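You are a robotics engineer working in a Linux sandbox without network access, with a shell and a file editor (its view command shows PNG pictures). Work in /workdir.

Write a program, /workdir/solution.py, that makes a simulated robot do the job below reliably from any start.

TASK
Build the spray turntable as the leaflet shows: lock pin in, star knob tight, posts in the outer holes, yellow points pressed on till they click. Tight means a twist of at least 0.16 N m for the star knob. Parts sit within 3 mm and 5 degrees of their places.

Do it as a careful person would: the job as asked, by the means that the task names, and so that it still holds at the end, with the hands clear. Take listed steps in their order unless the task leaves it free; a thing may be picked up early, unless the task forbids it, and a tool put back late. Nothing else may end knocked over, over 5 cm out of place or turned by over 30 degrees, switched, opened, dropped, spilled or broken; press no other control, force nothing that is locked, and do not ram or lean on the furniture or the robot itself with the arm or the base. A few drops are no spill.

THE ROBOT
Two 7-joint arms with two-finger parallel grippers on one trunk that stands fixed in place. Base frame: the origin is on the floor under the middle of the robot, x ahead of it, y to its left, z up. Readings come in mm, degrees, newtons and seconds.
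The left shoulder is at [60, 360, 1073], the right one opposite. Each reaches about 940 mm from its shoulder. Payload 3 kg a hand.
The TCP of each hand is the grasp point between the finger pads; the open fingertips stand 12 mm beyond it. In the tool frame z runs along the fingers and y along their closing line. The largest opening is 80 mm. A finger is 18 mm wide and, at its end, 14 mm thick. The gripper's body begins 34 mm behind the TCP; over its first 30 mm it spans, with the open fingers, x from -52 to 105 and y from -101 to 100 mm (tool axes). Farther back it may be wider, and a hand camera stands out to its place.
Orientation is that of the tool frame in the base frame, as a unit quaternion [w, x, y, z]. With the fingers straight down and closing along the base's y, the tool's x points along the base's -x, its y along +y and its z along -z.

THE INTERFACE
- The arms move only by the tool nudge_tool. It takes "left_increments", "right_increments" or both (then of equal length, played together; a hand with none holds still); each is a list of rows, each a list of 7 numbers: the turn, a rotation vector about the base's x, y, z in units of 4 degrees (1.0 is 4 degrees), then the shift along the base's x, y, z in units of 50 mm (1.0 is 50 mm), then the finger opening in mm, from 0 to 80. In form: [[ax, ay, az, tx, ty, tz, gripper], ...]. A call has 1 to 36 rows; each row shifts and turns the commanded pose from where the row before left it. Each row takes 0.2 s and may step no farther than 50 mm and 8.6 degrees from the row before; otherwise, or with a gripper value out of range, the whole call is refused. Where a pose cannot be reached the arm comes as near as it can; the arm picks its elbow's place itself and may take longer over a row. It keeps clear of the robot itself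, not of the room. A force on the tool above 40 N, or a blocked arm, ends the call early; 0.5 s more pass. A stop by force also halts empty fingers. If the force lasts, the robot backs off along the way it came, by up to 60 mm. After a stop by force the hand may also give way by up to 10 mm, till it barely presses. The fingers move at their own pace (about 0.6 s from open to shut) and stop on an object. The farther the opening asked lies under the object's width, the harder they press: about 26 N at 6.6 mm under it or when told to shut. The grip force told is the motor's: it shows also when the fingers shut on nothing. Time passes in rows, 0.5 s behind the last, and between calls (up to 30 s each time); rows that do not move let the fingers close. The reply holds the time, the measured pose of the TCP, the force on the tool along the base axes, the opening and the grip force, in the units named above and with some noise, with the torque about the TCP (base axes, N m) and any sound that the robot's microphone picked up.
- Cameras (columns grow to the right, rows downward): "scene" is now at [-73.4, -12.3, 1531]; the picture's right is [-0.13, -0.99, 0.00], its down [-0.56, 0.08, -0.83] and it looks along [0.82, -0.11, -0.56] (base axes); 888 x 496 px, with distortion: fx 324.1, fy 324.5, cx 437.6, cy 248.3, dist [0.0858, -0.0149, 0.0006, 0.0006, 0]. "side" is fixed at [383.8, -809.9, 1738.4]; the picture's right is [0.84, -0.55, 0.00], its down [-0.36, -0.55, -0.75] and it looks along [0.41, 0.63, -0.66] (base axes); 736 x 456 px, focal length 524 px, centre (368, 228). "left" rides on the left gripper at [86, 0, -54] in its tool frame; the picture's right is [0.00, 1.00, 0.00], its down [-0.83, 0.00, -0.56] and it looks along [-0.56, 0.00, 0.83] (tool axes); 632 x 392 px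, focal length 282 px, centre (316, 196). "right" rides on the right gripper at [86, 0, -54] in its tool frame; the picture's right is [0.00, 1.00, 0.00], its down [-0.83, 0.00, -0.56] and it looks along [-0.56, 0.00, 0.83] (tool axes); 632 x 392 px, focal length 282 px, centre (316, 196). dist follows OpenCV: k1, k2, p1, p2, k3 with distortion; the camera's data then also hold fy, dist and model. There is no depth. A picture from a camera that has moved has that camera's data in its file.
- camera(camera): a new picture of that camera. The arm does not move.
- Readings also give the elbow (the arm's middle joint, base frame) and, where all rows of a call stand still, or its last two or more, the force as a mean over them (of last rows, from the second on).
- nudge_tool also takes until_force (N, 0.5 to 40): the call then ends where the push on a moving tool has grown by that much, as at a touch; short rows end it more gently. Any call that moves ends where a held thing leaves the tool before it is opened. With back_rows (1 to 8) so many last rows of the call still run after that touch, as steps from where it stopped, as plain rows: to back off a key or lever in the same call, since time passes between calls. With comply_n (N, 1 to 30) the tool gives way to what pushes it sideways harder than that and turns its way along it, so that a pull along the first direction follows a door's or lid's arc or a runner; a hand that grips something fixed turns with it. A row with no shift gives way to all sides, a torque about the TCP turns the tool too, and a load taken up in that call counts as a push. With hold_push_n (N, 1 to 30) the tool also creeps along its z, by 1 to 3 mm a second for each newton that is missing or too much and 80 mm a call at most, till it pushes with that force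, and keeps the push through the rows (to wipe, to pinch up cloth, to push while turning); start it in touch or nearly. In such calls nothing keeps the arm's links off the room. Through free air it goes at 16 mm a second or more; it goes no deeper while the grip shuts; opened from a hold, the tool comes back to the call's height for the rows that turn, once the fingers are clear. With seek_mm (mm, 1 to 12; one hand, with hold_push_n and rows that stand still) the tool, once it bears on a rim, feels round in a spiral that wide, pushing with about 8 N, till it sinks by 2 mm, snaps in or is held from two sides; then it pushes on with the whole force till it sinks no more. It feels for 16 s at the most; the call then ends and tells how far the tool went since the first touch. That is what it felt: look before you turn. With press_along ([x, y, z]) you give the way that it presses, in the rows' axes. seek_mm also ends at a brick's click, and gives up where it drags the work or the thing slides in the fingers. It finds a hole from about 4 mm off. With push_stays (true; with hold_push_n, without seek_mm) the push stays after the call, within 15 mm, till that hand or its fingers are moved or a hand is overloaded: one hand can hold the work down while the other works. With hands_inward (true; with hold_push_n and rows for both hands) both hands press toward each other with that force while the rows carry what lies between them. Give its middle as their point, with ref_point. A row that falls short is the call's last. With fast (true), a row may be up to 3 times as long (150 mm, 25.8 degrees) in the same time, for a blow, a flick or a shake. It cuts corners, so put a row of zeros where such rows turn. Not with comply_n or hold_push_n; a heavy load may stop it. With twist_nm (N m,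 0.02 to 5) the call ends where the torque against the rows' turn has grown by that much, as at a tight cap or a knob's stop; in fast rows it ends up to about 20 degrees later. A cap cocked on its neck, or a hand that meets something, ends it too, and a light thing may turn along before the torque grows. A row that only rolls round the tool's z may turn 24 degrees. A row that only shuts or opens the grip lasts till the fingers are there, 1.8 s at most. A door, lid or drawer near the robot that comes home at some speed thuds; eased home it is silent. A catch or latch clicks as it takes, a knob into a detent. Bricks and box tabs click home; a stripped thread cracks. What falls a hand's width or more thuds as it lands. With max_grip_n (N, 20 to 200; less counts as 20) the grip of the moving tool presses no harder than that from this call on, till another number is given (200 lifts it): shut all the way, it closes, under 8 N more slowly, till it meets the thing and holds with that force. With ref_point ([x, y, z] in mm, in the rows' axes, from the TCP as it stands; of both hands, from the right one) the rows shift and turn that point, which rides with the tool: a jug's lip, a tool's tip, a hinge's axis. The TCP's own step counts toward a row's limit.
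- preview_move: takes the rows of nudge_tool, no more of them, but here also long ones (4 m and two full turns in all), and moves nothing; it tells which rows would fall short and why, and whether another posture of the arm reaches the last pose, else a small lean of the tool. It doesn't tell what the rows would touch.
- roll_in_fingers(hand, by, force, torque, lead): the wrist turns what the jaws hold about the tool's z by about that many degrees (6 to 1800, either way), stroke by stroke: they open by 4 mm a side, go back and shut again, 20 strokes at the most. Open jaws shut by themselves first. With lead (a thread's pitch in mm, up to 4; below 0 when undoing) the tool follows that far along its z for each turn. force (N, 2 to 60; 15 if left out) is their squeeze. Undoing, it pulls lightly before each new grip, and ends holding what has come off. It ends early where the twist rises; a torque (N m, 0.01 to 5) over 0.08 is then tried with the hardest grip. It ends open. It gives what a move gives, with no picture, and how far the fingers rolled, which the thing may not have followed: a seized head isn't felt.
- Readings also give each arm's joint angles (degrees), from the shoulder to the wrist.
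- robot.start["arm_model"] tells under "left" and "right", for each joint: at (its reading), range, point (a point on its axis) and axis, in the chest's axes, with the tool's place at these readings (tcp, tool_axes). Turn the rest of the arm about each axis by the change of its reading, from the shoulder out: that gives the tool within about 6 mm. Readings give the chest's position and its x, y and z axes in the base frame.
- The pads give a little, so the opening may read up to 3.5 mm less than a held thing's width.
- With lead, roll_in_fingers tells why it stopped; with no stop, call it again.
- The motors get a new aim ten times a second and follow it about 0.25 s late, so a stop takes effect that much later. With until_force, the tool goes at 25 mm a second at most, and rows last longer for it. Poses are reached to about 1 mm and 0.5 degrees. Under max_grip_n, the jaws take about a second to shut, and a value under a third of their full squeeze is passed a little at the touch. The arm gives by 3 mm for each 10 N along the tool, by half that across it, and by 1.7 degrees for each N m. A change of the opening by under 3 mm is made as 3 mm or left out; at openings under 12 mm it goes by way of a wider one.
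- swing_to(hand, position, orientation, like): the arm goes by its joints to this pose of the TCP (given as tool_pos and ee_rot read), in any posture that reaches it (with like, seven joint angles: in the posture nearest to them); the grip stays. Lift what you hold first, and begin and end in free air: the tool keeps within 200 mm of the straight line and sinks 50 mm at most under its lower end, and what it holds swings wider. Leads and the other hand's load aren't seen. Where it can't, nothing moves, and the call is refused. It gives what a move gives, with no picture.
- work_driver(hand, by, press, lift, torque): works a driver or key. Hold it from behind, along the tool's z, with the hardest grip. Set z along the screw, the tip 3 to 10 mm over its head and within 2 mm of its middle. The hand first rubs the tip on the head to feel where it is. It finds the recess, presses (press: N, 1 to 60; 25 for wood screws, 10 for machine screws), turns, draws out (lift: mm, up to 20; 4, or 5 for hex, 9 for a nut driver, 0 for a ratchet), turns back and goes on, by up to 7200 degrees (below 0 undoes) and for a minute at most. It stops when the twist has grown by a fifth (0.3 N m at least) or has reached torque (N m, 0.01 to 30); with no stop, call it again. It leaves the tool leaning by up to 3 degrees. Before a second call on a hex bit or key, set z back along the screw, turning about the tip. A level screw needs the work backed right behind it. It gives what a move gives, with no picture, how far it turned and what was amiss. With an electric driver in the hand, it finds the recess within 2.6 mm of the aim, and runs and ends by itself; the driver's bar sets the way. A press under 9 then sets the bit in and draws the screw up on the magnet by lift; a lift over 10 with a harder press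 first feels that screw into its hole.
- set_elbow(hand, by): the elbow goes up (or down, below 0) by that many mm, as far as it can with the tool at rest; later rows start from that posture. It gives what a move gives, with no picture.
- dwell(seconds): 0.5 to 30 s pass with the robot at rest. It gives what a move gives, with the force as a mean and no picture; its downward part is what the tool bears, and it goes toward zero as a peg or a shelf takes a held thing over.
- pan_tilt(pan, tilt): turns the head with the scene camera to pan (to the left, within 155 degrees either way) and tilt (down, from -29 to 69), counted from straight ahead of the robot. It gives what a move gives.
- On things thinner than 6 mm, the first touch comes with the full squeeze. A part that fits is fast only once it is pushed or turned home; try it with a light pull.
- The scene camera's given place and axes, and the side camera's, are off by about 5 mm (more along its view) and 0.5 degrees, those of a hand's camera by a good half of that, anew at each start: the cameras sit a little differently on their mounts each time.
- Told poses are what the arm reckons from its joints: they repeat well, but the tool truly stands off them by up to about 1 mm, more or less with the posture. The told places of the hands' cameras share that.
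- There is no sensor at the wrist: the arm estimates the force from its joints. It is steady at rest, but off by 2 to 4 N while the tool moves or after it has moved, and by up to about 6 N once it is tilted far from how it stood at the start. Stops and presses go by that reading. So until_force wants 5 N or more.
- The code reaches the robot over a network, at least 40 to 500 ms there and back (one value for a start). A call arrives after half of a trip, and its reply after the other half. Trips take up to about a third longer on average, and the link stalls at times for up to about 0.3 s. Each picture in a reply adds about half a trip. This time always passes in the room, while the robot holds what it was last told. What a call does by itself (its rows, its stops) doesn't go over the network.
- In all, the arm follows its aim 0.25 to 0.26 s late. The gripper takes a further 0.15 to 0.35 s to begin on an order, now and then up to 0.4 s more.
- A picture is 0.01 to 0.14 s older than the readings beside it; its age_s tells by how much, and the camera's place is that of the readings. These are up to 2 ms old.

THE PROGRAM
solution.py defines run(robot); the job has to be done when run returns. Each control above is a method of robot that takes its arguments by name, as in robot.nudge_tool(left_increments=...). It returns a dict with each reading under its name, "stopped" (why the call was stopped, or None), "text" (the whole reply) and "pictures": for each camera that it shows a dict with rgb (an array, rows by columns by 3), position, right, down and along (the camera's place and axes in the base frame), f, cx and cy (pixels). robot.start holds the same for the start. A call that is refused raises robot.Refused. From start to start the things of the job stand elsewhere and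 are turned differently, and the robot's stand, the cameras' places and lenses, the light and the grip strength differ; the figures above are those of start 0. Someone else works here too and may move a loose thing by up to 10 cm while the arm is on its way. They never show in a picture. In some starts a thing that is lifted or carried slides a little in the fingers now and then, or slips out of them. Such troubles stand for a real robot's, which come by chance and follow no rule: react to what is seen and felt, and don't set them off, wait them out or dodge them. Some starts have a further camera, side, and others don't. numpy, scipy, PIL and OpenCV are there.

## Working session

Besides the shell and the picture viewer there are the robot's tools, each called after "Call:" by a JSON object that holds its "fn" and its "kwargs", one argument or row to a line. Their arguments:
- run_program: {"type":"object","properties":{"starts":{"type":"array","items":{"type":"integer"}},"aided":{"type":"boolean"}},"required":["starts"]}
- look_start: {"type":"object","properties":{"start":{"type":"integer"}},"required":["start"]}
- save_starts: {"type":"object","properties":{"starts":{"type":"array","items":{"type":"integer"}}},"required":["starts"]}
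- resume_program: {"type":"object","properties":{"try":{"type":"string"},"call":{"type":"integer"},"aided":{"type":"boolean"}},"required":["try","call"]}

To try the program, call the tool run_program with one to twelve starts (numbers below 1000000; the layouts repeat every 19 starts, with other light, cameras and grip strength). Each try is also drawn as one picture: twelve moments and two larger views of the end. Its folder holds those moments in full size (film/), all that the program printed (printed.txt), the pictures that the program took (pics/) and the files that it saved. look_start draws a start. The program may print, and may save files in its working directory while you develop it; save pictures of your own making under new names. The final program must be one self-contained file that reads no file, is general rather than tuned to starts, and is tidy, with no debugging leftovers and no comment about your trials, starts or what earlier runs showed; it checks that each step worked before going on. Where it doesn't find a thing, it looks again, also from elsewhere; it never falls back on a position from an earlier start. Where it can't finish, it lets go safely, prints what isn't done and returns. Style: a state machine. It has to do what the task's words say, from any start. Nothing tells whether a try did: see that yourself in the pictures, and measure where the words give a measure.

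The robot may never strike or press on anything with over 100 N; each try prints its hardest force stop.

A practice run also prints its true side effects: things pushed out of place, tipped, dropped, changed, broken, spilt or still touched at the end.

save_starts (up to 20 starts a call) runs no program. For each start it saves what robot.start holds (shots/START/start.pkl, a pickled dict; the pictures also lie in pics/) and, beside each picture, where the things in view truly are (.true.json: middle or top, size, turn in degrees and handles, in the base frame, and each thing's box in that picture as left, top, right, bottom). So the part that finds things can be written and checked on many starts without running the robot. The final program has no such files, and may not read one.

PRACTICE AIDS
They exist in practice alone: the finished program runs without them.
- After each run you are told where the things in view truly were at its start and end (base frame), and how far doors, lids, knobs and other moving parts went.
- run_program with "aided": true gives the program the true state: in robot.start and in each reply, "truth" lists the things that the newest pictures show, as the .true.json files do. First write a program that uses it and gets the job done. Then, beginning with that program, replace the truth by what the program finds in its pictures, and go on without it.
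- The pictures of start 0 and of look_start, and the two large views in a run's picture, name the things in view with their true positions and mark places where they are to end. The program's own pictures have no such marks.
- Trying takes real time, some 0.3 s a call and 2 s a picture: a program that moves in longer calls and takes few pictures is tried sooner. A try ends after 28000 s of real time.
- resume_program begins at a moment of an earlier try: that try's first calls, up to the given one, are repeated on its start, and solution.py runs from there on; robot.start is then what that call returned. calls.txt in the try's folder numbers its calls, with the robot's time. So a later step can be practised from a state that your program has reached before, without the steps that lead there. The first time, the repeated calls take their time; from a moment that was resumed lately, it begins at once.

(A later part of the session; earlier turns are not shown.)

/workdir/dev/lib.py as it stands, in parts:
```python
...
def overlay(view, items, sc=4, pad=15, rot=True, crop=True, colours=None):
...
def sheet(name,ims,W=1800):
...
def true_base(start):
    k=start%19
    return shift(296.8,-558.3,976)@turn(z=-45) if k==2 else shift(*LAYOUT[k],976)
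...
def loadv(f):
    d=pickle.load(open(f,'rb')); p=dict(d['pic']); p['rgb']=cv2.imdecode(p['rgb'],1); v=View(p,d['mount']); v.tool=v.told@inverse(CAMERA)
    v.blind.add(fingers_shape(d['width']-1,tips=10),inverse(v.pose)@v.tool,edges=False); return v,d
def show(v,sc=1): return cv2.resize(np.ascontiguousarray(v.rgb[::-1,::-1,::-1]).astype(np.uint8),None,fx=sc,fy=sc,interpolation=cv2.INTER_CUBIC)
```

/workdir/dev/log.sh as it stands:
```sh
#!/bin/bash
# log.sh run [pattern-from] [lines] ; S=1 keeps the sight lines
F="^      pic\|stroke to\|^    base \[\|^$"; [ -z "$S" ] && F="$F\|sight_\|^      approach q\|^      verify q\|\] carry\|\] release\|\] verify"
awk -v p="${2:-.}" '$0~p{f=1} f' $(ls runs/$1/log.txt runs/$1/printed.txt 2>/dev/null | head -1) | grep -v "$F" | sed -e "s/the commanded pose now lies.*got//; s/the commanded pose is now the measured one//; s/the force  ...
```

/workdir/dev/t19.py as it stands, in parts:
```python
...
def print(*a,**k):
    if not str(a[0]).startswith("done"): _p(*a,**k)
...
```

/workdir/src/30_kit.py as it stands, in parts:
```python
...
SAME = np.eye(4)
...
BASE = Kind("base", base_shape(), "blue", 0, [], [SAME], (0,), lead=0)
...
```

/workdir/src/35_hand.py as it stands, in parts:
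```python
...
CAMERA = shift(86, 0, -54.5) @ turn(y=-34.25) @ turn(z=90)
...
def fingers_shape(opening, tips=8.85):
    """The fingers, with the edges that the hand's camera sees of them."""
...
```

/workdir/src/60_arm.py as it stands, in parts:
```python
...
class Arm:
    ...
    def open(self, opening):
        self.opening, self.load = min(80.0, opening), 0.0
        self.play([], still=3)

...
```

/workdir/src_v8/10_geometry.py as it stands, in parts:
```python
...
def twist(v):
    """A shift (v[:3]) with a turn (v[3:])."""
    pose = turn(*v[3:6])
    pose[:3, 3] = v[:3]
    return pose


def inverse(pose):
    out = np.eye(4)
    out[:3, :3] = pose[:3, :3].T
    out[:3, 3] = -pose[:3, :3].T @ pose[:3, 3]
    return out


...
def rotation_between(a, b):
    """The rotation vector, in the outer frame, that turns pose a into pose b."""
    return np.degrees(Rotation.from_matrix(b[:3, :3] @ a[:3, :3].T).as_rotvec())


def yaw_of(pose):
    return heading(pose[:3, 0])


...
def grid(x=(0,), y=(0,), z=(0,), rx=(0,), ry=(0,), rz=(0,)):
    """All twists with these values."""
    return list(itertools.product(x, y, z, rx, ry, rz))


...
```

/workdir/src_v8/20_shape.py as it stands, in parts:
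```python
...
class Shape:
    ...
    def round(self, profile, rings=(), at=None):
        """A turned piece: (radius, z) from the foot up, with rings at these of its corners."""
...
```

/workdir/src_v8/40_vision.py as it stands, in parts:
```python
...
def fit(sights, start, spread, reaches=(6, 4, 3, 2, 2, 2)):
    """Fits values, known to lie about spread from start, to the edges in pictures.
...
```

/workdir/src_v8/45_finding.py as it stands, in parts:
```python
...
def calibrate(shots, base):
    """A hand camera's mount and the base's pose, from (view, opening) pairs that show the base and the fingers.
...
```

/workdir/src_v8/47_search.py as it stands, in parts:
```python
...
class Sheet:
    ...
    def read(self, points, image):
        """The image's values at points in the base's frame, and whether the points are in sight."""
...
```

```bash
cd /workdir; grep -m1 "^    base \[" runs/039_start118/log.txt; head -20 runs/039_start118/log.txt | cut -c1-200; grep -h -m1 "^    base \[" runs/039_start1{09,15,17}/log.txt; ls runs/039_start118/*.pkl | head -20 | xargs -n1 basename | tr '\n' ' '; grep -n "def calibrate" -A32 src/45_finding.py
```

```text
    base [605.08 -35.44 976.68] yaw -0.11 right [ 0.13 -0.73  2.84 -0.06 -0.15 -0.09]
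[0 t0 c1.7] find_base 
      pic 6
      pic 10
      pic 14
      pic 18
      pic 24
      pic 28
      pic 32
      pic 36
      pic 40
      pic 44
      pic 48
      pic 52
      pic 56
      pic 60
      pic 64
      pic 68
[68 t90 c12.5] find_cameras 
      pic 74
      pic 78
    base [ 605.13 -134.74  976.32] yaw -0.09 left [-3.9  -2.35 -1.31 -0.44 -0.13  0.2 ] right [ 1.42  3.05 -3.63 -0.29  0.18  0.14]
    base [605.2  -34.87 976.19] yaw -0.18 left [-1.31  0.95  2.01 -0.29 -0.03 -0.01] right [-1.17 -3.76  5.15 -0.26  0.06  0.07]
    base [604.39  15.57 976.04] yaw -0.15 left [ 0.12  2.19 -4.82 -0.29 -0.07  0.07] right [-1.41  1.92 -5.8  -0.38  0.04  0.25]
s094.pkl s119.pkl s143.pkl s171.pkl s194.pkl s226.pkl s238.pkl s250.pkl s302.pkl s314.pkl s326.pkl s338.pkl s390.pkl s402.pkl s414.pkl s426.pkl s481.pkl s493.pkl s505.pkl s517.pkl 90:def calibrate(shots, base):
91-    """A hand camera's mount and the base's pose, from (view, opening) pairs that show the base and the fingers.
92-
93-    The third result is the share of the base's edges in the picture that agrees least.
94-    """
95-    def in_hand(v):
96-        return inverse(CAMERA @ twist(v[:6]))
97-
98-    fingers = [(view, fingers_shape(opening), in_hand, ()) for view, opening in shots]
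99-    spread = [3, 3, 4, 0.01, 0.01, 0.01]
100-    rough = max((fit(fingers, start, spread, (10, 7, 4, 2)) for start in grid((-2.5, 2.5), (-2.5, 2.5), (-4, 4))),
101-                key=lambda result: result[1])[0]
102-    offsets = []
103-    for view, _ in shots:
104-        view.pose = view.told @ twist(rough)
105-        seen, _ = refine([view], BASE.shape, base, (9, 9, 9, 0.01, 0.01, 4), reaches=(12,) + WIDE,
106-                         starts=grid((-12, 0, 12), (-12, 0, 12)))
107-        offsets.append([*(seen - base)[:3, 3], wrap(yaw_of(seen) - yaw_of(base))])
108-    base = nudged(base, *np.median(offsets, axis=0))
109-    sights = [(view, BASE.shape, lambda v, told=view.told: inverse(told @ twist(v[:6])) @ nudged(base, *v[6:]), ())
110-              for view, _ in shots]
111-    values = fit(sights + fingers, [*rough, 0, 0, 0, 0], [2, 2, 2, 0.5, 0.5, 0.5, 3, 3, 3, 2], (6, 4, 3) + FINE)[0]
112-    share = min(fit([sight], values, np.full(10, 0.1), (2, 2))[1] for sight in sights)
113-    return twist(values[:6]), nudged(base, *values[6:]), share
```

```bash
cd /workdir && cat dev/t14.py; cat dev/lib.py | head -40; cat dev/t20.py | head -50; cat src/40_vision.py
```

```text
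exec(open('/workdir/dev/lib.py').read())
# t14.py RUN:n ... : whole pictures with all known parts drawn in
ims=[]; K={k.name:k for k in KINDS+(BASE,)}
for a in sys.argv[1:]:
    R,n=a.split(':'); fs=sorted(glob.glob(f'/workdir/runs/{R}/v*.pkl'),key=lambda f:abs(int(f.split('/v')[-1][:-4])-int(n)))
    v,d=loadv(fs[0]); it=[(K[k].shape,p) for k,p in d['parts'] if k==d['kind'] or d['kind'] is None and k!='base']
    if d['held'] is not None: it=[(K[d['kind']].shape,v.tool@d['held'])]
    v.rgb=255*(v.rgb/255)**0.75
    ims.append(cv2.resize(overlay(v,it,sc=2,crop=False)[0:600,180:1080],(750,500),interpolation=cv2.INTER_AREA))
sheet('a',ims,W=1500)
import pickle,sys,glob,json,time,os
for f in sorted(glob.glob('/workdir/src/*.py')): exec(compile(open(f).read(),f,'exec'))
np.set_printoptions(precision=2,suppress=True,linewidth=170)
def overlay(view, items, sc=4, pad=15, rot=True, crop=True, colours=None):
    im=cv2.resize(view.rgb[:,:,::-1].astype(np.uint8),None,fx=sc,fy=sc,interpolation=cv2.INTER_CUBIC)
    allp=[np.zeros((0,2))]
    for i,(shape,pose) in enumerate(items):
        _,px,_=visible_edges(view,shape,inverse(view.pose)@pose,limit=5000)
        allp.append(px)
        for p in px[::1 if sc>2 else 2]:
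            q=np.round((p+0.5)*sc-0.5).astype(int); im[q[1],q[0]:q[0]+(2 if sc>2 else 1)]=colours[i] if colours else (0,255,0)
    allp=np.vstack(allp)
    if len(allp) and crop:
        lo=(np.maximum(allp.min(0)-pad,0)*sc).astype(int); hi=((allp.max(0)+pad)*sc).astype(int)
        im=im[lo[1]:hi[1],lo[0]:hi[0]]
    return np.ascontiguousarray(im[::-1,::-1]) if rot else im
def sheet(name,ims,W=1800):
    rows=[];cur=[];w=0
    for i in ims:
        if i.shape[1]>W: i=i[:,:W]
        if w+i.shape[1]>W and cur: rows.append(cur);cur=[];w=0
        cur.append(i);w+=i.shape[1]
    rows.append(cur);out=[]
    for r in rows:
        H=max(i.shape[0] for i in r); m=np.hstack([np.pad(i,((0,H-i.shape[0]),(0,0),(0,0))) for i in r]); out.append(m)
    W=max(m.shape[1] for m in out)
    cv2.imwrite(f'/workdir/pics/{name}.png',np.vstack([np.pad(m,((0,0),(0,W-m.shape[1]),(0,0))) for m in out]))
LAYOUT={1:(605,-35),4:(605,-35),0:(755,-85),5:(755,-85),8:(755,-85),11:(755,-35),13:(755,-35),6:(705,-85),15:(705,-85),18:(705,-85),12:(705,-35),7:(655,-85),17:(655,-85),16:(655,15),3:(605,15),9:(605,-85),10:(605,-135),14:(605,-135)}
def true_base(start):
    k=start%19
    return shift(296.8,-558.3,976)@turn(z=-45) if k==2 else shift(*LAYOUT[k],976)
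def true_parts(B):
    L=[(ROLLER,shift(-80,y,14)@turn(y=90)) for y in (211,269,327,385)]
    L+=[(BUSHING,shift(-10,385)),(PLATTER,shift(125,315)),(PIN,shift(-10,200,1)),(LONG_ARM,shift(50,-395)),(SHORT_ARM,shift(15,-335)),(WASHER,shift(-10,327,7)),(KNOB,shift(-10,262)@turn(z=90))]
    L+=[(POST,shift(-85+56*i,-275,1)) for i in range(4)]+[(CONE,shift(-85+56*i,-212)) for i in range(4)]
    return [(k,B@p) for k,p in L]
def loadv(f):
    d=pickle.load(open(f,'rb')); p=dict(d['pic']); p['rgb']=cv2.imdecode(p['rgb'],1); v=View(p,d['mount']); v.tool=v.told@inverse(CAMERA)
    v.blind.add(fingers_shape(d['width']-1,tips=10),inverse(v.pose)@v.tool,edges=False); return v,d
def show(v,sc=1): return cv2.resize(np.ascontiguousarray(v.rgb[::-1,::-1,::-1]).astype(np.uint8),None,fx=sc,fy=sc,interpolation=cv2.INTER_CUBIC)
exec(open('/workdir/dev/lib.py').read())
# t20.py RUN:n ... zoom on the held part and its host, as fitted from this picture
NORUN=1; exec(open('/workdir/dev/t8.py').read())
ims=[]; K={k.name:k for k in KINDS+(BASE,)}
def setup(R,n):
    R='runs/'+R+'/'; s=max((f for f in glob.glob(R+'s*.pkl') if int(f.split('/s')[-1][:-4])<n),key=lambda f:int(f.split('/s')[-1][:-4]))
    j=job_at(R,s); v,d=loadv(R+'v%03d.pkl'%n); j.step=next(s for s in j.steps if s.name==d['step']); j.part=j.parts[d['part']]; j.held=d['held']
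    return j,v,d
if 'NOSHOW' not in globals():
  for a in sys.argv[1:]:
    R,n=a.split(':'); j,v,d=setup(R,int(n)); h0=v.tool@j.held
    j.sight_held(v); h=v.tool@j.held; host=j.sight_host([v],j.step.host.part,[(j.part.kind.shape,h)])
    v.rgb=255*(v.rgb/255)**0.7
    c=v.project(h[:3,3]); sc=5
    for it in ([],[(j.part.kind.shape,h),(j.step.host.part.kind.shape,host if host is not None else j.step.host.part.pose)]):
        im=overlay(v,it,sc=sc,crop=False,rot=False); x,y=(np.ravel(c)*sc).astype(int)
        ims.append(np.ascontiguousarray(im[max(y-420,0):y+300,x-220:x+220][::-1,::-1]))
  sheet('a',ims,W=1800)
# ----------------------------------------------------------------------------
# Pictures, and fitting shapes to their edges
# ----------------------------------------------------------------------------

def camera_pose(picture):
    pose = shift(*picture["position"])
    u, _, vt = np.linalg.svd(np.column_stack([picture["right"], picture["down"], picture["along"]]))
    pose[:3, :3] = u @ vt
    return pose


class View:
    """A picture with its camera; mount is the camera's true pose in its told one."""

    def __init__(self, picture, mount=None):
        rgb = np.ascontiguousarray(picture["rgb"][:, :, :3]).astype(np.float32)
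        self.focal = np.array([picture["f"], picture.get("fy", picture["f"])])
        self.centre = np.array([picture["cx"], picture["cy"]]) - 0.5
        if picture.get("dist") is not None:
            lens = np.diag([*self.focal, 1.0])
            lens[:2, 2] = self.centre
            rgb = cv2.undistort(rgb, lens, np.array(picture["dist"], float))
        self.rgb = rgb
        self.tones = cv2.GaussianBlur(np.sqrt(rgb + 8), (0, 0), 0.6)
        self.size = np.array(rgb.shape[1::-1])
        self.told = camera_pose(picture)
        self.pose = self.told if mount is None else self.told @ mount
        self.blind = Shape()

    def pixels(self, in_camera):
        return self.centre + self.focal * in_camera[..., :2] / np.maximum(in_camera[..., 2:], 1.0)

    def project(self, points):
        return self.pixels(carry(inverse(self.pose), points))

    def inside(self, pixels, border=4):
        return np.all((pixels > border) & (pixels < self.size - 1 - border), axis=-1)

    def on_level(self, pixels, z):
        pixels = np.asarray(pixels, float)
        flat = (pixels - self.centre) / self.focal
        rays = np.concatenate([flat, np.ones_like(flat[..., :1])], -1) @ self.pose[:3, :3].T
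        return self.pose[:3, 3] + rays * (z - self.pose[2, 3]) / np.minimum(rays[..., 2:], -1e-3)

    def silhouette(self, shape, pose):
        mask = np.zeros(self.size[::-1], np.uint8)
        for _, _, corners in shape.solids:
            seen = carry(inverse(self.pose) @ pose, corners)
            if seen[:, 2].max() > 5:
                pixels = np.clip(self.pixels(seen), -5000, 5000)
                cv2.fillConvexPoly(mask, cv2.convexHull(np.int32(pixels * 8)), 1, shift=3)
        return mask > 0

    def edge_strength(self, pixels, normals, reach):
        """The colour gradient across each edge point, in half pixels out to the reach."""
        steps = np.arange(-reach - 1, reach + 1.01, 0.5)
        across = pixels[:, None] + steps[:, None] * normals[:, None]
        along = normals[:, None, ::-1] * (1, -1)
        profile = sum(sample(self.tones, across + k * along) for k in (-0.8, 0, 0.8)) / 3
        slope = profile[:, 2:] - profile[:, :-2]
        grey = slope.mean(2, keepdims=True)
        return steps[1:-1], np.sqrt(grey[..., 0] ** 2 + 2.0 * ((slope - grey) ** 2).sum(2))


def sample(image, pixels):
    return cv2.remap(image, pixels.astype(np.float32), None, cv2.INTER_LINEAR, borderMode=cv2.BORDER_REPLICATE)


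def visible_edges(view, shape, in_camera, screens=(), limit=700):
    """Edge points of a shape, their pixels and normals; screens are (shape, pose in the camera)."""
    eye = inverse(in_camera)[:3, 3]
    points, tangents = shape.outline(eye)
    seen = carry(in_camera, points)
    pixels = view.pixels(seen)
    along = view.pixels(seen + 0.1 * tangents @ in_camera[:3, :3].T) - pixels
    length = np.linalg.norm(along, axis=1) * seen[:, 2] / (0.1 * view.focal[0])
    keep = np.flatnonzero(view.inside(pixels) & (seen[:, 2] > 20) & (length > 0.3))
    keep = keep[::max(1, len(keep) // (2 * limit))]
    keep = keep[~shape.hides(eye, points[keep])]
    keep = keep[~view.blind.hides(np.zeros(3), seen[keep], 0.0)]
    for screen, pose in screens:
        back = inverse(pose)
        keep = keep[~screen.hides(back[:3, 3], carry(back, seen[keep]), -0.1)]
    return points[keep], pixels[keep], unit(along[keep, ::-1] * (1, -1))


def nearest_edges(view, pixels, normals, reach):
    """How far each edge point has to go to meet an edge, and how clear that edge is (0 to 1)."""
    steps, strength = view.edge_strength(pixels, normals, reach)
    left, middle, right = strength[:, :-2], strength[:, 1:-1], strength[:, 2:]
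    peaks = np.where((middle >= left) & (middle > right), middle, 0)
    best = (peaks / (peaks + 1.0) * np.exp(-(steps[1:-1] / reach) ** 2)).argmax(1)
    rows = np.arange(len(best))
    a, b, c = left[rows, best], middle[rows, best], right[rows, best]
    offset = steps[1:-1][best] + np.clip(0.25 * (c - a) / (2 * b - a - c + 1e-6), -0.25, 0.25)
    peak = peaks[rows, best]
    return offset, peak ** 2 / (peak ** 2 + 0.2 ** 2)


def fit(sights, start, spread, reaches=(6, 4, 3, 2, 2, 2)):
    """Fits values, known to lie about spread from start, to the edges in pictures.

    A sight is (view, shape, place, screens); place(values) is the shape's pose in the camera.
    Returns the values, the share of edge points that found an edge (in the direction where
    it is least), and that share weighted by their number.
    """
    start, spread = np.array(start, float), np.array(spread, float)
    values, share = start.copy(), 0.0
    for reach in reaches:
        misses, slopes, clear, across = [], [], [], []
        for view, shape, place, screens in sights:
            points, pixels, normals = visible_edges(view, shape, place(values), screens)
            if len(points) < 8:
                continue
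            offset, weight = nearest_edges(view, pixels, normals, reach)
            moved = [view.pixels(carry(place(values + 0.01 * e), points)) for e in np.eye(len(values))]
            slopes.append(np.column_stack([((m - pixels) * normals).sum(1) / 0.01 for m in moved]))
            misses.append(offset)
            clear.append(weight)
            across.append(normals)
        if not misses:
            return values, 0.0, 0.0
        misses, slopes, clear = np.concatenate(misses), np.vstack(slopes), np.concatenate(clear)
        step = np.zeros(len(values))
        for scale in reach * np.array([1.0, 0.6, 0.4, 0.3]):
            weight = clear / (1 + ((misses - slopes @ step) / scale) ** 2) ** 2
            normal = slopes.T @ (slopes * weight[:, None]) + np.diag(spread ** -2)
            step = np.linalg.solve(normal, slopes.T @ (weight * misses) - (values - start) / spread ** 2)
        values = values + step
        met, across = clear * np.exp(-((misses - slopes @ step) / 0.9) ** 2), np.vstack(across)
        shares = np.linalg.solve(across.T @ across + 0.5 * np.eye(2), (across.T * met) @ across)
        share = float(np.linalg.eigvals(shares).real.min())
    return values, share, share * math.sqrt(len(clear))
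```

```bash
cd /workdir && cat > dev/t23.py <<'E'
exec(open('/workdir/dev/lib.py').read())
R=sys.argv[1]; start=int(R.split('start')[1]); fs=sorted(glob.glob(f'/workdir/runs/{R}/v*.pkl'))[:int(sys.argv[2])]
B=true_base(start); ims=[]
for i in range(0,len(fs),4):
    L=[loadv(f) for f in fs[i:i+4]]
    for v,d in L: v.pose=v.told
    base=L[0][1]['parts'][0][1]
    m,p,q=calibrate([(v,d['width']) for v,d in L],base)
    print(i,'start err',(base-B)[:3,3],round(yaw_of(base)-yaw_of(B),1),'-> q%.2f'%q,m[:3,3],rotation_between(SAME,m),(p-B)[:3,3],round(yaw_of(p)-yaw_of(B),1))
    if len(sys.argv)>3 and i==int(sys.argv[3]):
        for v,d in L:
            v.pose=v.told@m; ims.append(overlay(v,[(BASE.shape,p),(fingers_shape(d['width']),v.tool)],sc=1,crop=False))
if ims: sheet('a',ims,W=1300)
E
python3 dev/t23.py 039_start118 16 4
```

```text
0 start err [-1.24  0.17  4.71] -0.1 -> q0.65 [ 0.13 -0.73  2.84] [-0.06 -0.15 -0.09] [ 0.08 -0.44  0.68] -0.1
4 start err [ 0.08 -0.44  0.68] -0.1 -> q0.17 [-1.33 -3.57 -5.74] [-0.34 -0.38  0.46] [-2.42  5.61  2.88] -0.2
8 start err [ 0.08 -0.44  0.68] -0.1 -> q0.17 [-3.16 -3.94 -5.95] [-0.32 -0.25 -0.26] [-5.2   3.03  2.85] 0.4
12 start err [ 0.08 -0.44  0.68] -0.1 -> q0.15 [-1.67 -3.45 -5.41] [-0.31 -0.6   0.26] [-1.61  4.96  2.92] -0.2
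```

View /workdir/pics/a.png

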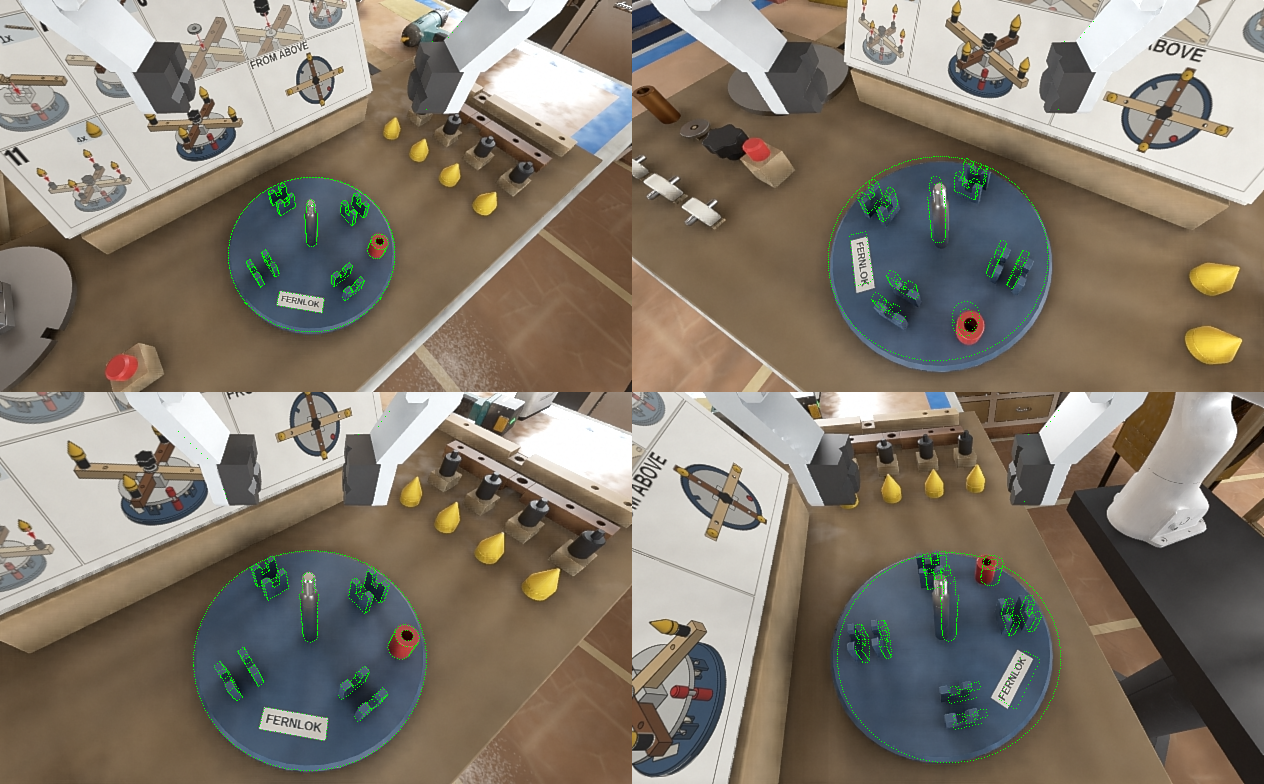

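```bash
cd /workdir && cat > dev/t24.py <<'E'
exec(open('/workdir/dev/lib.py').read())
R='039_start118'; fs=sorted(glob.glob(f'/workdir/runs/{R}/v*.pkl'))[4:8]; B=true_base(118)
L=[loadv(f) for f in fs]
for v,d in L: v.pose=v.told
shots=[(v,d['width']) for v,d in L]
in_hand=lambda v: inverse(CAMERA @ twist(v[:6]))
for v,_ in shots: v.blind=Shape()
fingers=[(view, fingers_shape(o), in_hand, ()) for view,o in shots]
res=[fit(fingers,s,[3,3,4,.01,.01,.01],(10,7,4,2)) for s in grid((-2.5,2.5),(-2.5,2.5),(-4,4))]
for r in res: print('finger',r[0][:3],round(r[1],2))
res=sorted((fit(fingers,s,[3,3,4,.01,.01,.01],(10,7,4,2)) for s in grid((-6,0,6),(-6,0,6),(-12,-6,0,6,12))),key=lambda r:-r[1])
for r in res[:4]: print('wide',r[0][:3],round(r[1],2))
for v,d in [loadv(f) for f in fs]: pass
L=[loadv(f) for f in fs]
sights=[(view,BASE.shape,lambda v,told=view.told: inverse(told@twist(v[:6]))@B,()) for view,_ in L]
res=sorted((fit(sights,s,[4,4,4,.5,.5,.5],(12,8,6,4,3,2,2)) for s in grid((-6,0,6),(-6,0,6),(-8,0,8))),key=lambda r:-r[1])
for r in res[:4]: print('base',r[0],round(r[1],2))
E
python3 dev/t24.py; python3 - <<'E'
import re,glob,numpy as np
M=[]
for f in sorted(glob.glob('/workdir/runs/0[1-3]*/log.txt')):
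    for l in open(f):
        if l.startswith('    base ['):
            M+=[np.array(m.split(),float) for m in re.findall(r'(?:left|right) \[(.*?)\]',l)]; break
M=np.unique(np.array(M).round(2),axis=0); print(len(M),M.mean(0).round(2),M.std(0).round(2),M.min(0),M.max(0))
E
grep -n "def look\b" -A6 src/60_arm.py; grep -n "^WIDE\|^FINE\|FINE =\|FINE," src/*.py | head -3
```

```text
finger [-3.8  -1.43 -3.88] 0.23
finger [-1.31 -3.65  1.89] 0.16
finger [-1.33  3.11 -3.95] 0.17
finger [-2.77  1.32  3.46] 0.29
finger [ 1.04 -1.33 -4.  ] 0.15
finger [ 1.07 -1.53  5.59] 0.17
finger [ 3.8   2.57 -5.24] 0.14
finger [3.02 2.64 3.49] 0.15
wide [-5.34 -0.21 -0.68] 0.81
wide [-5.34 -0.21 -0.68] 0.81
wide [-5.34 -0.21 -0.68] 0.81
wide [-0.35 -0.26 -0.83] 0.25
base [-4.64 -1.31 -0.46 -0.43 -0.31  0.15] 0.6
base [-4.62 -1.31 -0.46 -0.43 -0.31  0.15] 0.6
base [-4.62 -1.32 -0.46 -0.43 -0.31  0.14] 0.6
base [-4.64 -1.32 -0.46 -0.43 -0.31  0.14] 0.6
136 [ 0.21 -0.43 -0.6  -0.19  0.01  0.04] [1.69 1.84 3.85 0.19 0.19 0.19] [-4.05 -5.15 -9.34 -0.78 -0.42 -0.45] [4.68 3.2  7.41 0.33 0.57 0.63]
122:    def look(self):
123-        view = View(self.robot.camera(camera=self.name)["pictures"][self.name], self.mount)
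124-        view.tool = view.told @ inverse(CAMERA)
125-        view.blind.add(fingers_shape(self.width - 1, tips=10), inverse(view.pose) @ view.tool, edges=False)
126-        return view
src/45_finding.py:19:FINE, WIDE = (3, 2, 2, 1.5), (8, 6, 4, 3, 2, 2)
```

```bash
cd /workdir && S=1 dev/log.sh 039_start119 "== post 1" 42; ls runs/039_start119/v6[3-9]*.pkl runs/039_start119/v7[0-7]*.pkl | xargs -n1 basename | tr '\n' ' '; python3 dev/t14.py 039_start119:730 039_start119:745 039_start119:754 039_start119:760
```

```text
[630 t1093 c0.7] choose == post 1 in its outer hole: right cost 7.0 grip [ 0. 0. 32.] yaw 0 lean 20 -> yaw 29 lean 20
 approach q0.80 d [ 0.18 0.26 -0. ] r [-0. -0. 0.]
[633 t1100 c0.1] approach 
[638 t1108 c0.0] grasp w 18.9 gf 31 q [-28. 18. 29. 114. -15. 32. 10.]
[641 t1113 c0.1] carry 
 sight_held q0.66 d [ 0.27 -0.13 -0.1 ] r [-0.1 0.02 0. ]
 sight_held q0.72 d [ 0.46 -0.13 -0.43] r [-0.86 0.91 0. ]
 sight_host q0.72 d [0.12 0.81 0.05] r [ 0. -0. 0.55]
[647 t1119 c0.2] align inhand [ 0.02 -0.21 0.05 0.07 0.06 -0.03] seat [0.12 0.81 0.05]
 sight_held q0.58 d [-0.13 -0.02 -0.03] r [-0.12 0.19 0. ]
 sight_held q0.52 d [-8.61 -4.73 0.95] r [-5.15 9.45 -0.01]
[649 t1122 c0.1] insert inhand [ 0.04 -0.15 0.07 0.08 0.28 -0.03] seat [0.12 0.81 0.05] at [-0.08 -0.04 -0.67] q [ 2. 52. 32. 51. -24. 62. -3.]
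[653 t1128 c0.0] release 
 sight_host q0.72 d [0.05 1.26 0.04] r [ 0. -0. -0.21]
 verify q0.83 d [-0.13 0.11 1.02] r [ 0.05 -0.76 -0. ]
done: post 1 in its outer hole
[654 t1128 c0.1] verify 
[654 t1128 c0.2] choose == post 2 in its outer hole: right cost 4.6 grip [ 0. 0. 32.] yaw 0 lean 20 -> yaw 31 lean 20
 approach q0.77 d [-0.96 0.34 -0. ] r [ 0. -0. 0.]
[657 t1133 c0.2] approach 
[665 t1144 c0.0] grasp w 18.9 gf 31 q [-21. 38. 26. 83. -22. 43. 12.]
[668 t1151 c0.1] carry 
 sight_held q0.69 d [ 0.09 -0.19 0.56] r [-0.48 0.59 0. ]
 sight_held q0.74 d [ 0.3 -0.14 0.42] r [-0.91 0.93 0. ]
 sight_host q0.76 d [-0.27 1.07 0.02] r [ 0. -0. -1.19]
[674 t1157 c0.2] align inhand [-0.34 -0.15 -0.53 0.11 0.75 -0.04] seat [-0.27 1.07 0.02]
 sight_held q0.72 d [-0.17 -0.05 -0.09] r [-0.26 0.43 0. ]
[676 t1160 c0.0] insert inhand [-0.3 -0.11 -0.47 0.12 1.26 -0.05] seat [-0.27 1.07 0.02] at [-0.07 -0.26 -1.81] q [ 9. 42. 33. 68. -27. 55. 14.]
[680 t1166 c0.0] release 
 sight_host q0.75 d [0.3 1.11 0.01] r [ 0. -0. -0.04]
 verify q0.77 d [ 0.34 -0.18 0.79] r [ 0.37 -0.14 0. ]
done: post 2 in its outer hole
[681 t1166 c0.1] verify 
[681 t1166 c0.1] choose == post 3 in its outer hole: right cost 0.0 grip [ 0. 0. 29.] yaw 0 lean 0 -> yaw 14 lean 0
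 approach q0.82 d [ 0.55 0.03 -0. ] r [-0. -0. 0.]
[684 t1172 c0.1] approach 
[690 t1181 c0.0] grasp w 20.0 gf 31 q [-29. 16. 31. 109. -10. 57. 6.]
[693 t1186 c0.1] carry 
 sight_held q0.71 d [ 0.37 0.01 -0.14] r [ 0.1 -0.39 -0. ]
 sight_host q0.66 d [0.69 0.67 0.03] r [-0. -0. 0.12]
[698 t1190 c0.1] align inhand [ 0.02 -0.09 0.03 -0. -0.41 -0. ] seat [0.69 0.67 0.03]
 sight_held q0.68 d [0.26 0.06 0.98] r [-0.1 0.42 0. ]
v630.pkl v633.pkl v642.pkl v649.pkl v654.pkl v657.pkl v669.pkl v676.pkl v681.pkl v684.pkl v694.pkl v700.pkl v705.pkl v708.pkl v718.pkl v725.pkl v730.pkl v733.pkl v745.pkl v748.pkl v755.pkl v760.pkl v765.pkl v769.pkl v773.pkl v776.pkl 
```

View /workdir/pics/a.png

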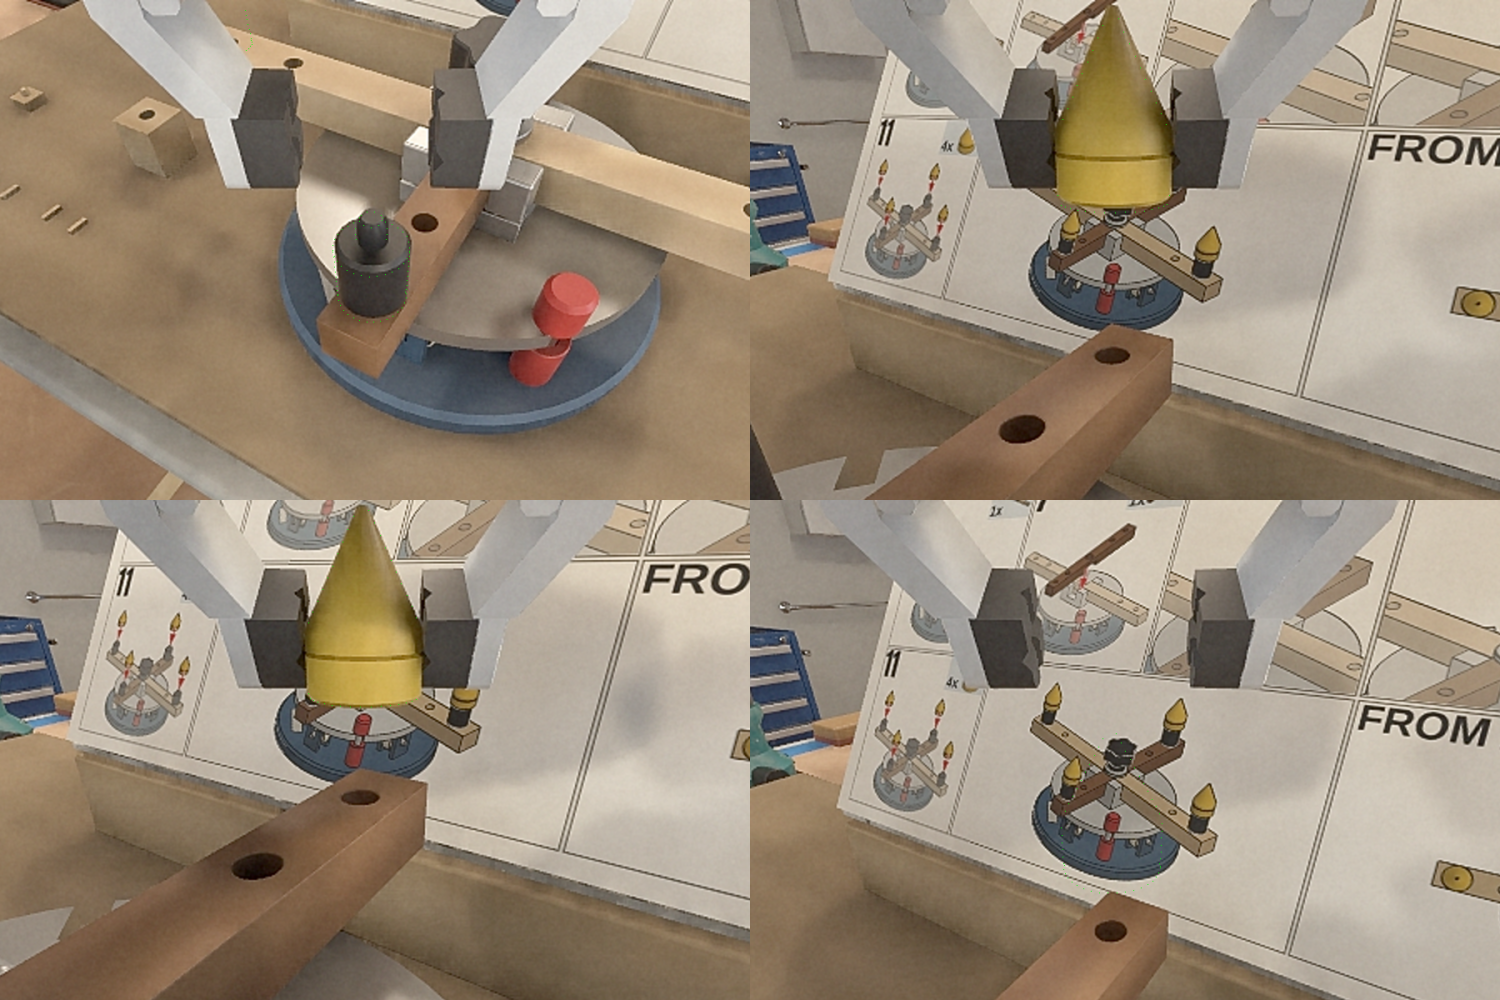

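```bash
cd /workdir && grep -n "heard\|JOINTS" runs/039_start119/log.txt | cut -c1-170 | head; S=1 dev/log.sh 039_start119 "^.693 t" 14; python3 - <<'E'
exec(open('/workdir/dev/lib.py').read())
ims=[]
for n in (654,669,681,694,700,705,718,765,769):
    v,d=loadv('/workdir/runs/039_start119/v%03d.pkl'%n); im=cv2.resize(v.rgb[:,:,::-1].astype(np.uint8),None,fx=.95,fy=.95,interpolation=cv2.INTER_AREA)
    im=np.ascontiguousarray(im[::-1,::-1][::-1,::-1]); im=np.ascontiguousarray(show(v)); im=cv2.resize(im,None,fx=.9,fy=.9,interpolation=cv2.INTER_AREA); cv2.putText(im,str(n),(5,25),0,.9,(0,255,0),2); ims.append(im)
sheet('a',ims,W=1750)
E
```

```text
231:      JOINTS #314 nudge_tool right [-159.  -60.  118.   56.   54.   78.  -27.]
235:      JOINTS #316 nudge_tool right [-159.  -60.  118.   56.   54.   78.  -27.]
236:      JOINTS #317 nudge_tool right [-158.  -60.  118.   57.   54.   77.  -27.]
237:      JOINTS #318 nudge_tool right [-157.  -62.  118.   61.   56.   73.  -29.]
238:      JOINTS #319 nudge_tool right [-157.  -62.  118.   61.   56.   73.  -29.]
239:      JOINTS #320 nudge_tool right [-157.  -62.  118.   62.   56.   73.  -29.]
241:      JOINTS #321 nudge_tool right [-158.  -60.  120.   61.   54.   73.  -28.]
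242:      JOINTS #322 nudge_tool right [-159.  -59.  119.   57.   53.   77.  -27.]
280:      JOINTS #370 nudge_tool right [-134.   47.  148.  114.  -24.  106.   28.]
281:      JOINTS #371 swing_to right [-15. -35.   2. 116.   1.  99.  -1.]
[693 t1186 c0.1] carry 
 sight_held q0.71 d [ 0.37 0.01 -0.14] r [ 0.1 -0.39 -0. ]
 sight_host q0.66 d [0.69 0.67 0.03] r [-0. -0. 0.12]
[698 t1190 c0.1] align inhand [ 0.02 -0.09 0.03 -0. -0.41 -0. ] seat [0.69 0.67 0.03]
 sight_held q0.68 d [0.26 0.06 0.98] r [-0.1 0.42 0. ]
 sight_held q0.76 d [-1.13 -0.25 1.99] r [0.06 0.31 0. ]
[700 t1194 c0.1] insert inhand [-0.56 -0.09 -0.89 -0.01 0.03 -0. ] seat [0.69 0.67 0.03] at [ 0.12 0.47 -0.98] q [-11. 34. 32. 75. -18. 76. 6.]
 #701 [] ['heard: thud, thud'] [754.4, -216.3, 1071.9] [0.6, 1.8, 0.9]
[704 t1199 c0.0] release 
 sight_host q0.63 d [0.99 0.7 0.02] r [-0. -0. -0.55]
 verify q0.81 d [0.1 0.45 0.74] r [-0.22 -0.49 0. ]
done: post 3 in its outer hole
[705 t1199 c0.1] verify 
[705 t1199 c0.1] choose == post 4 in its outer hole: right cost 0.0 grip [ 0. 0. 29.] yaw 0 lean 0 -> yaw 29 lean 0
```

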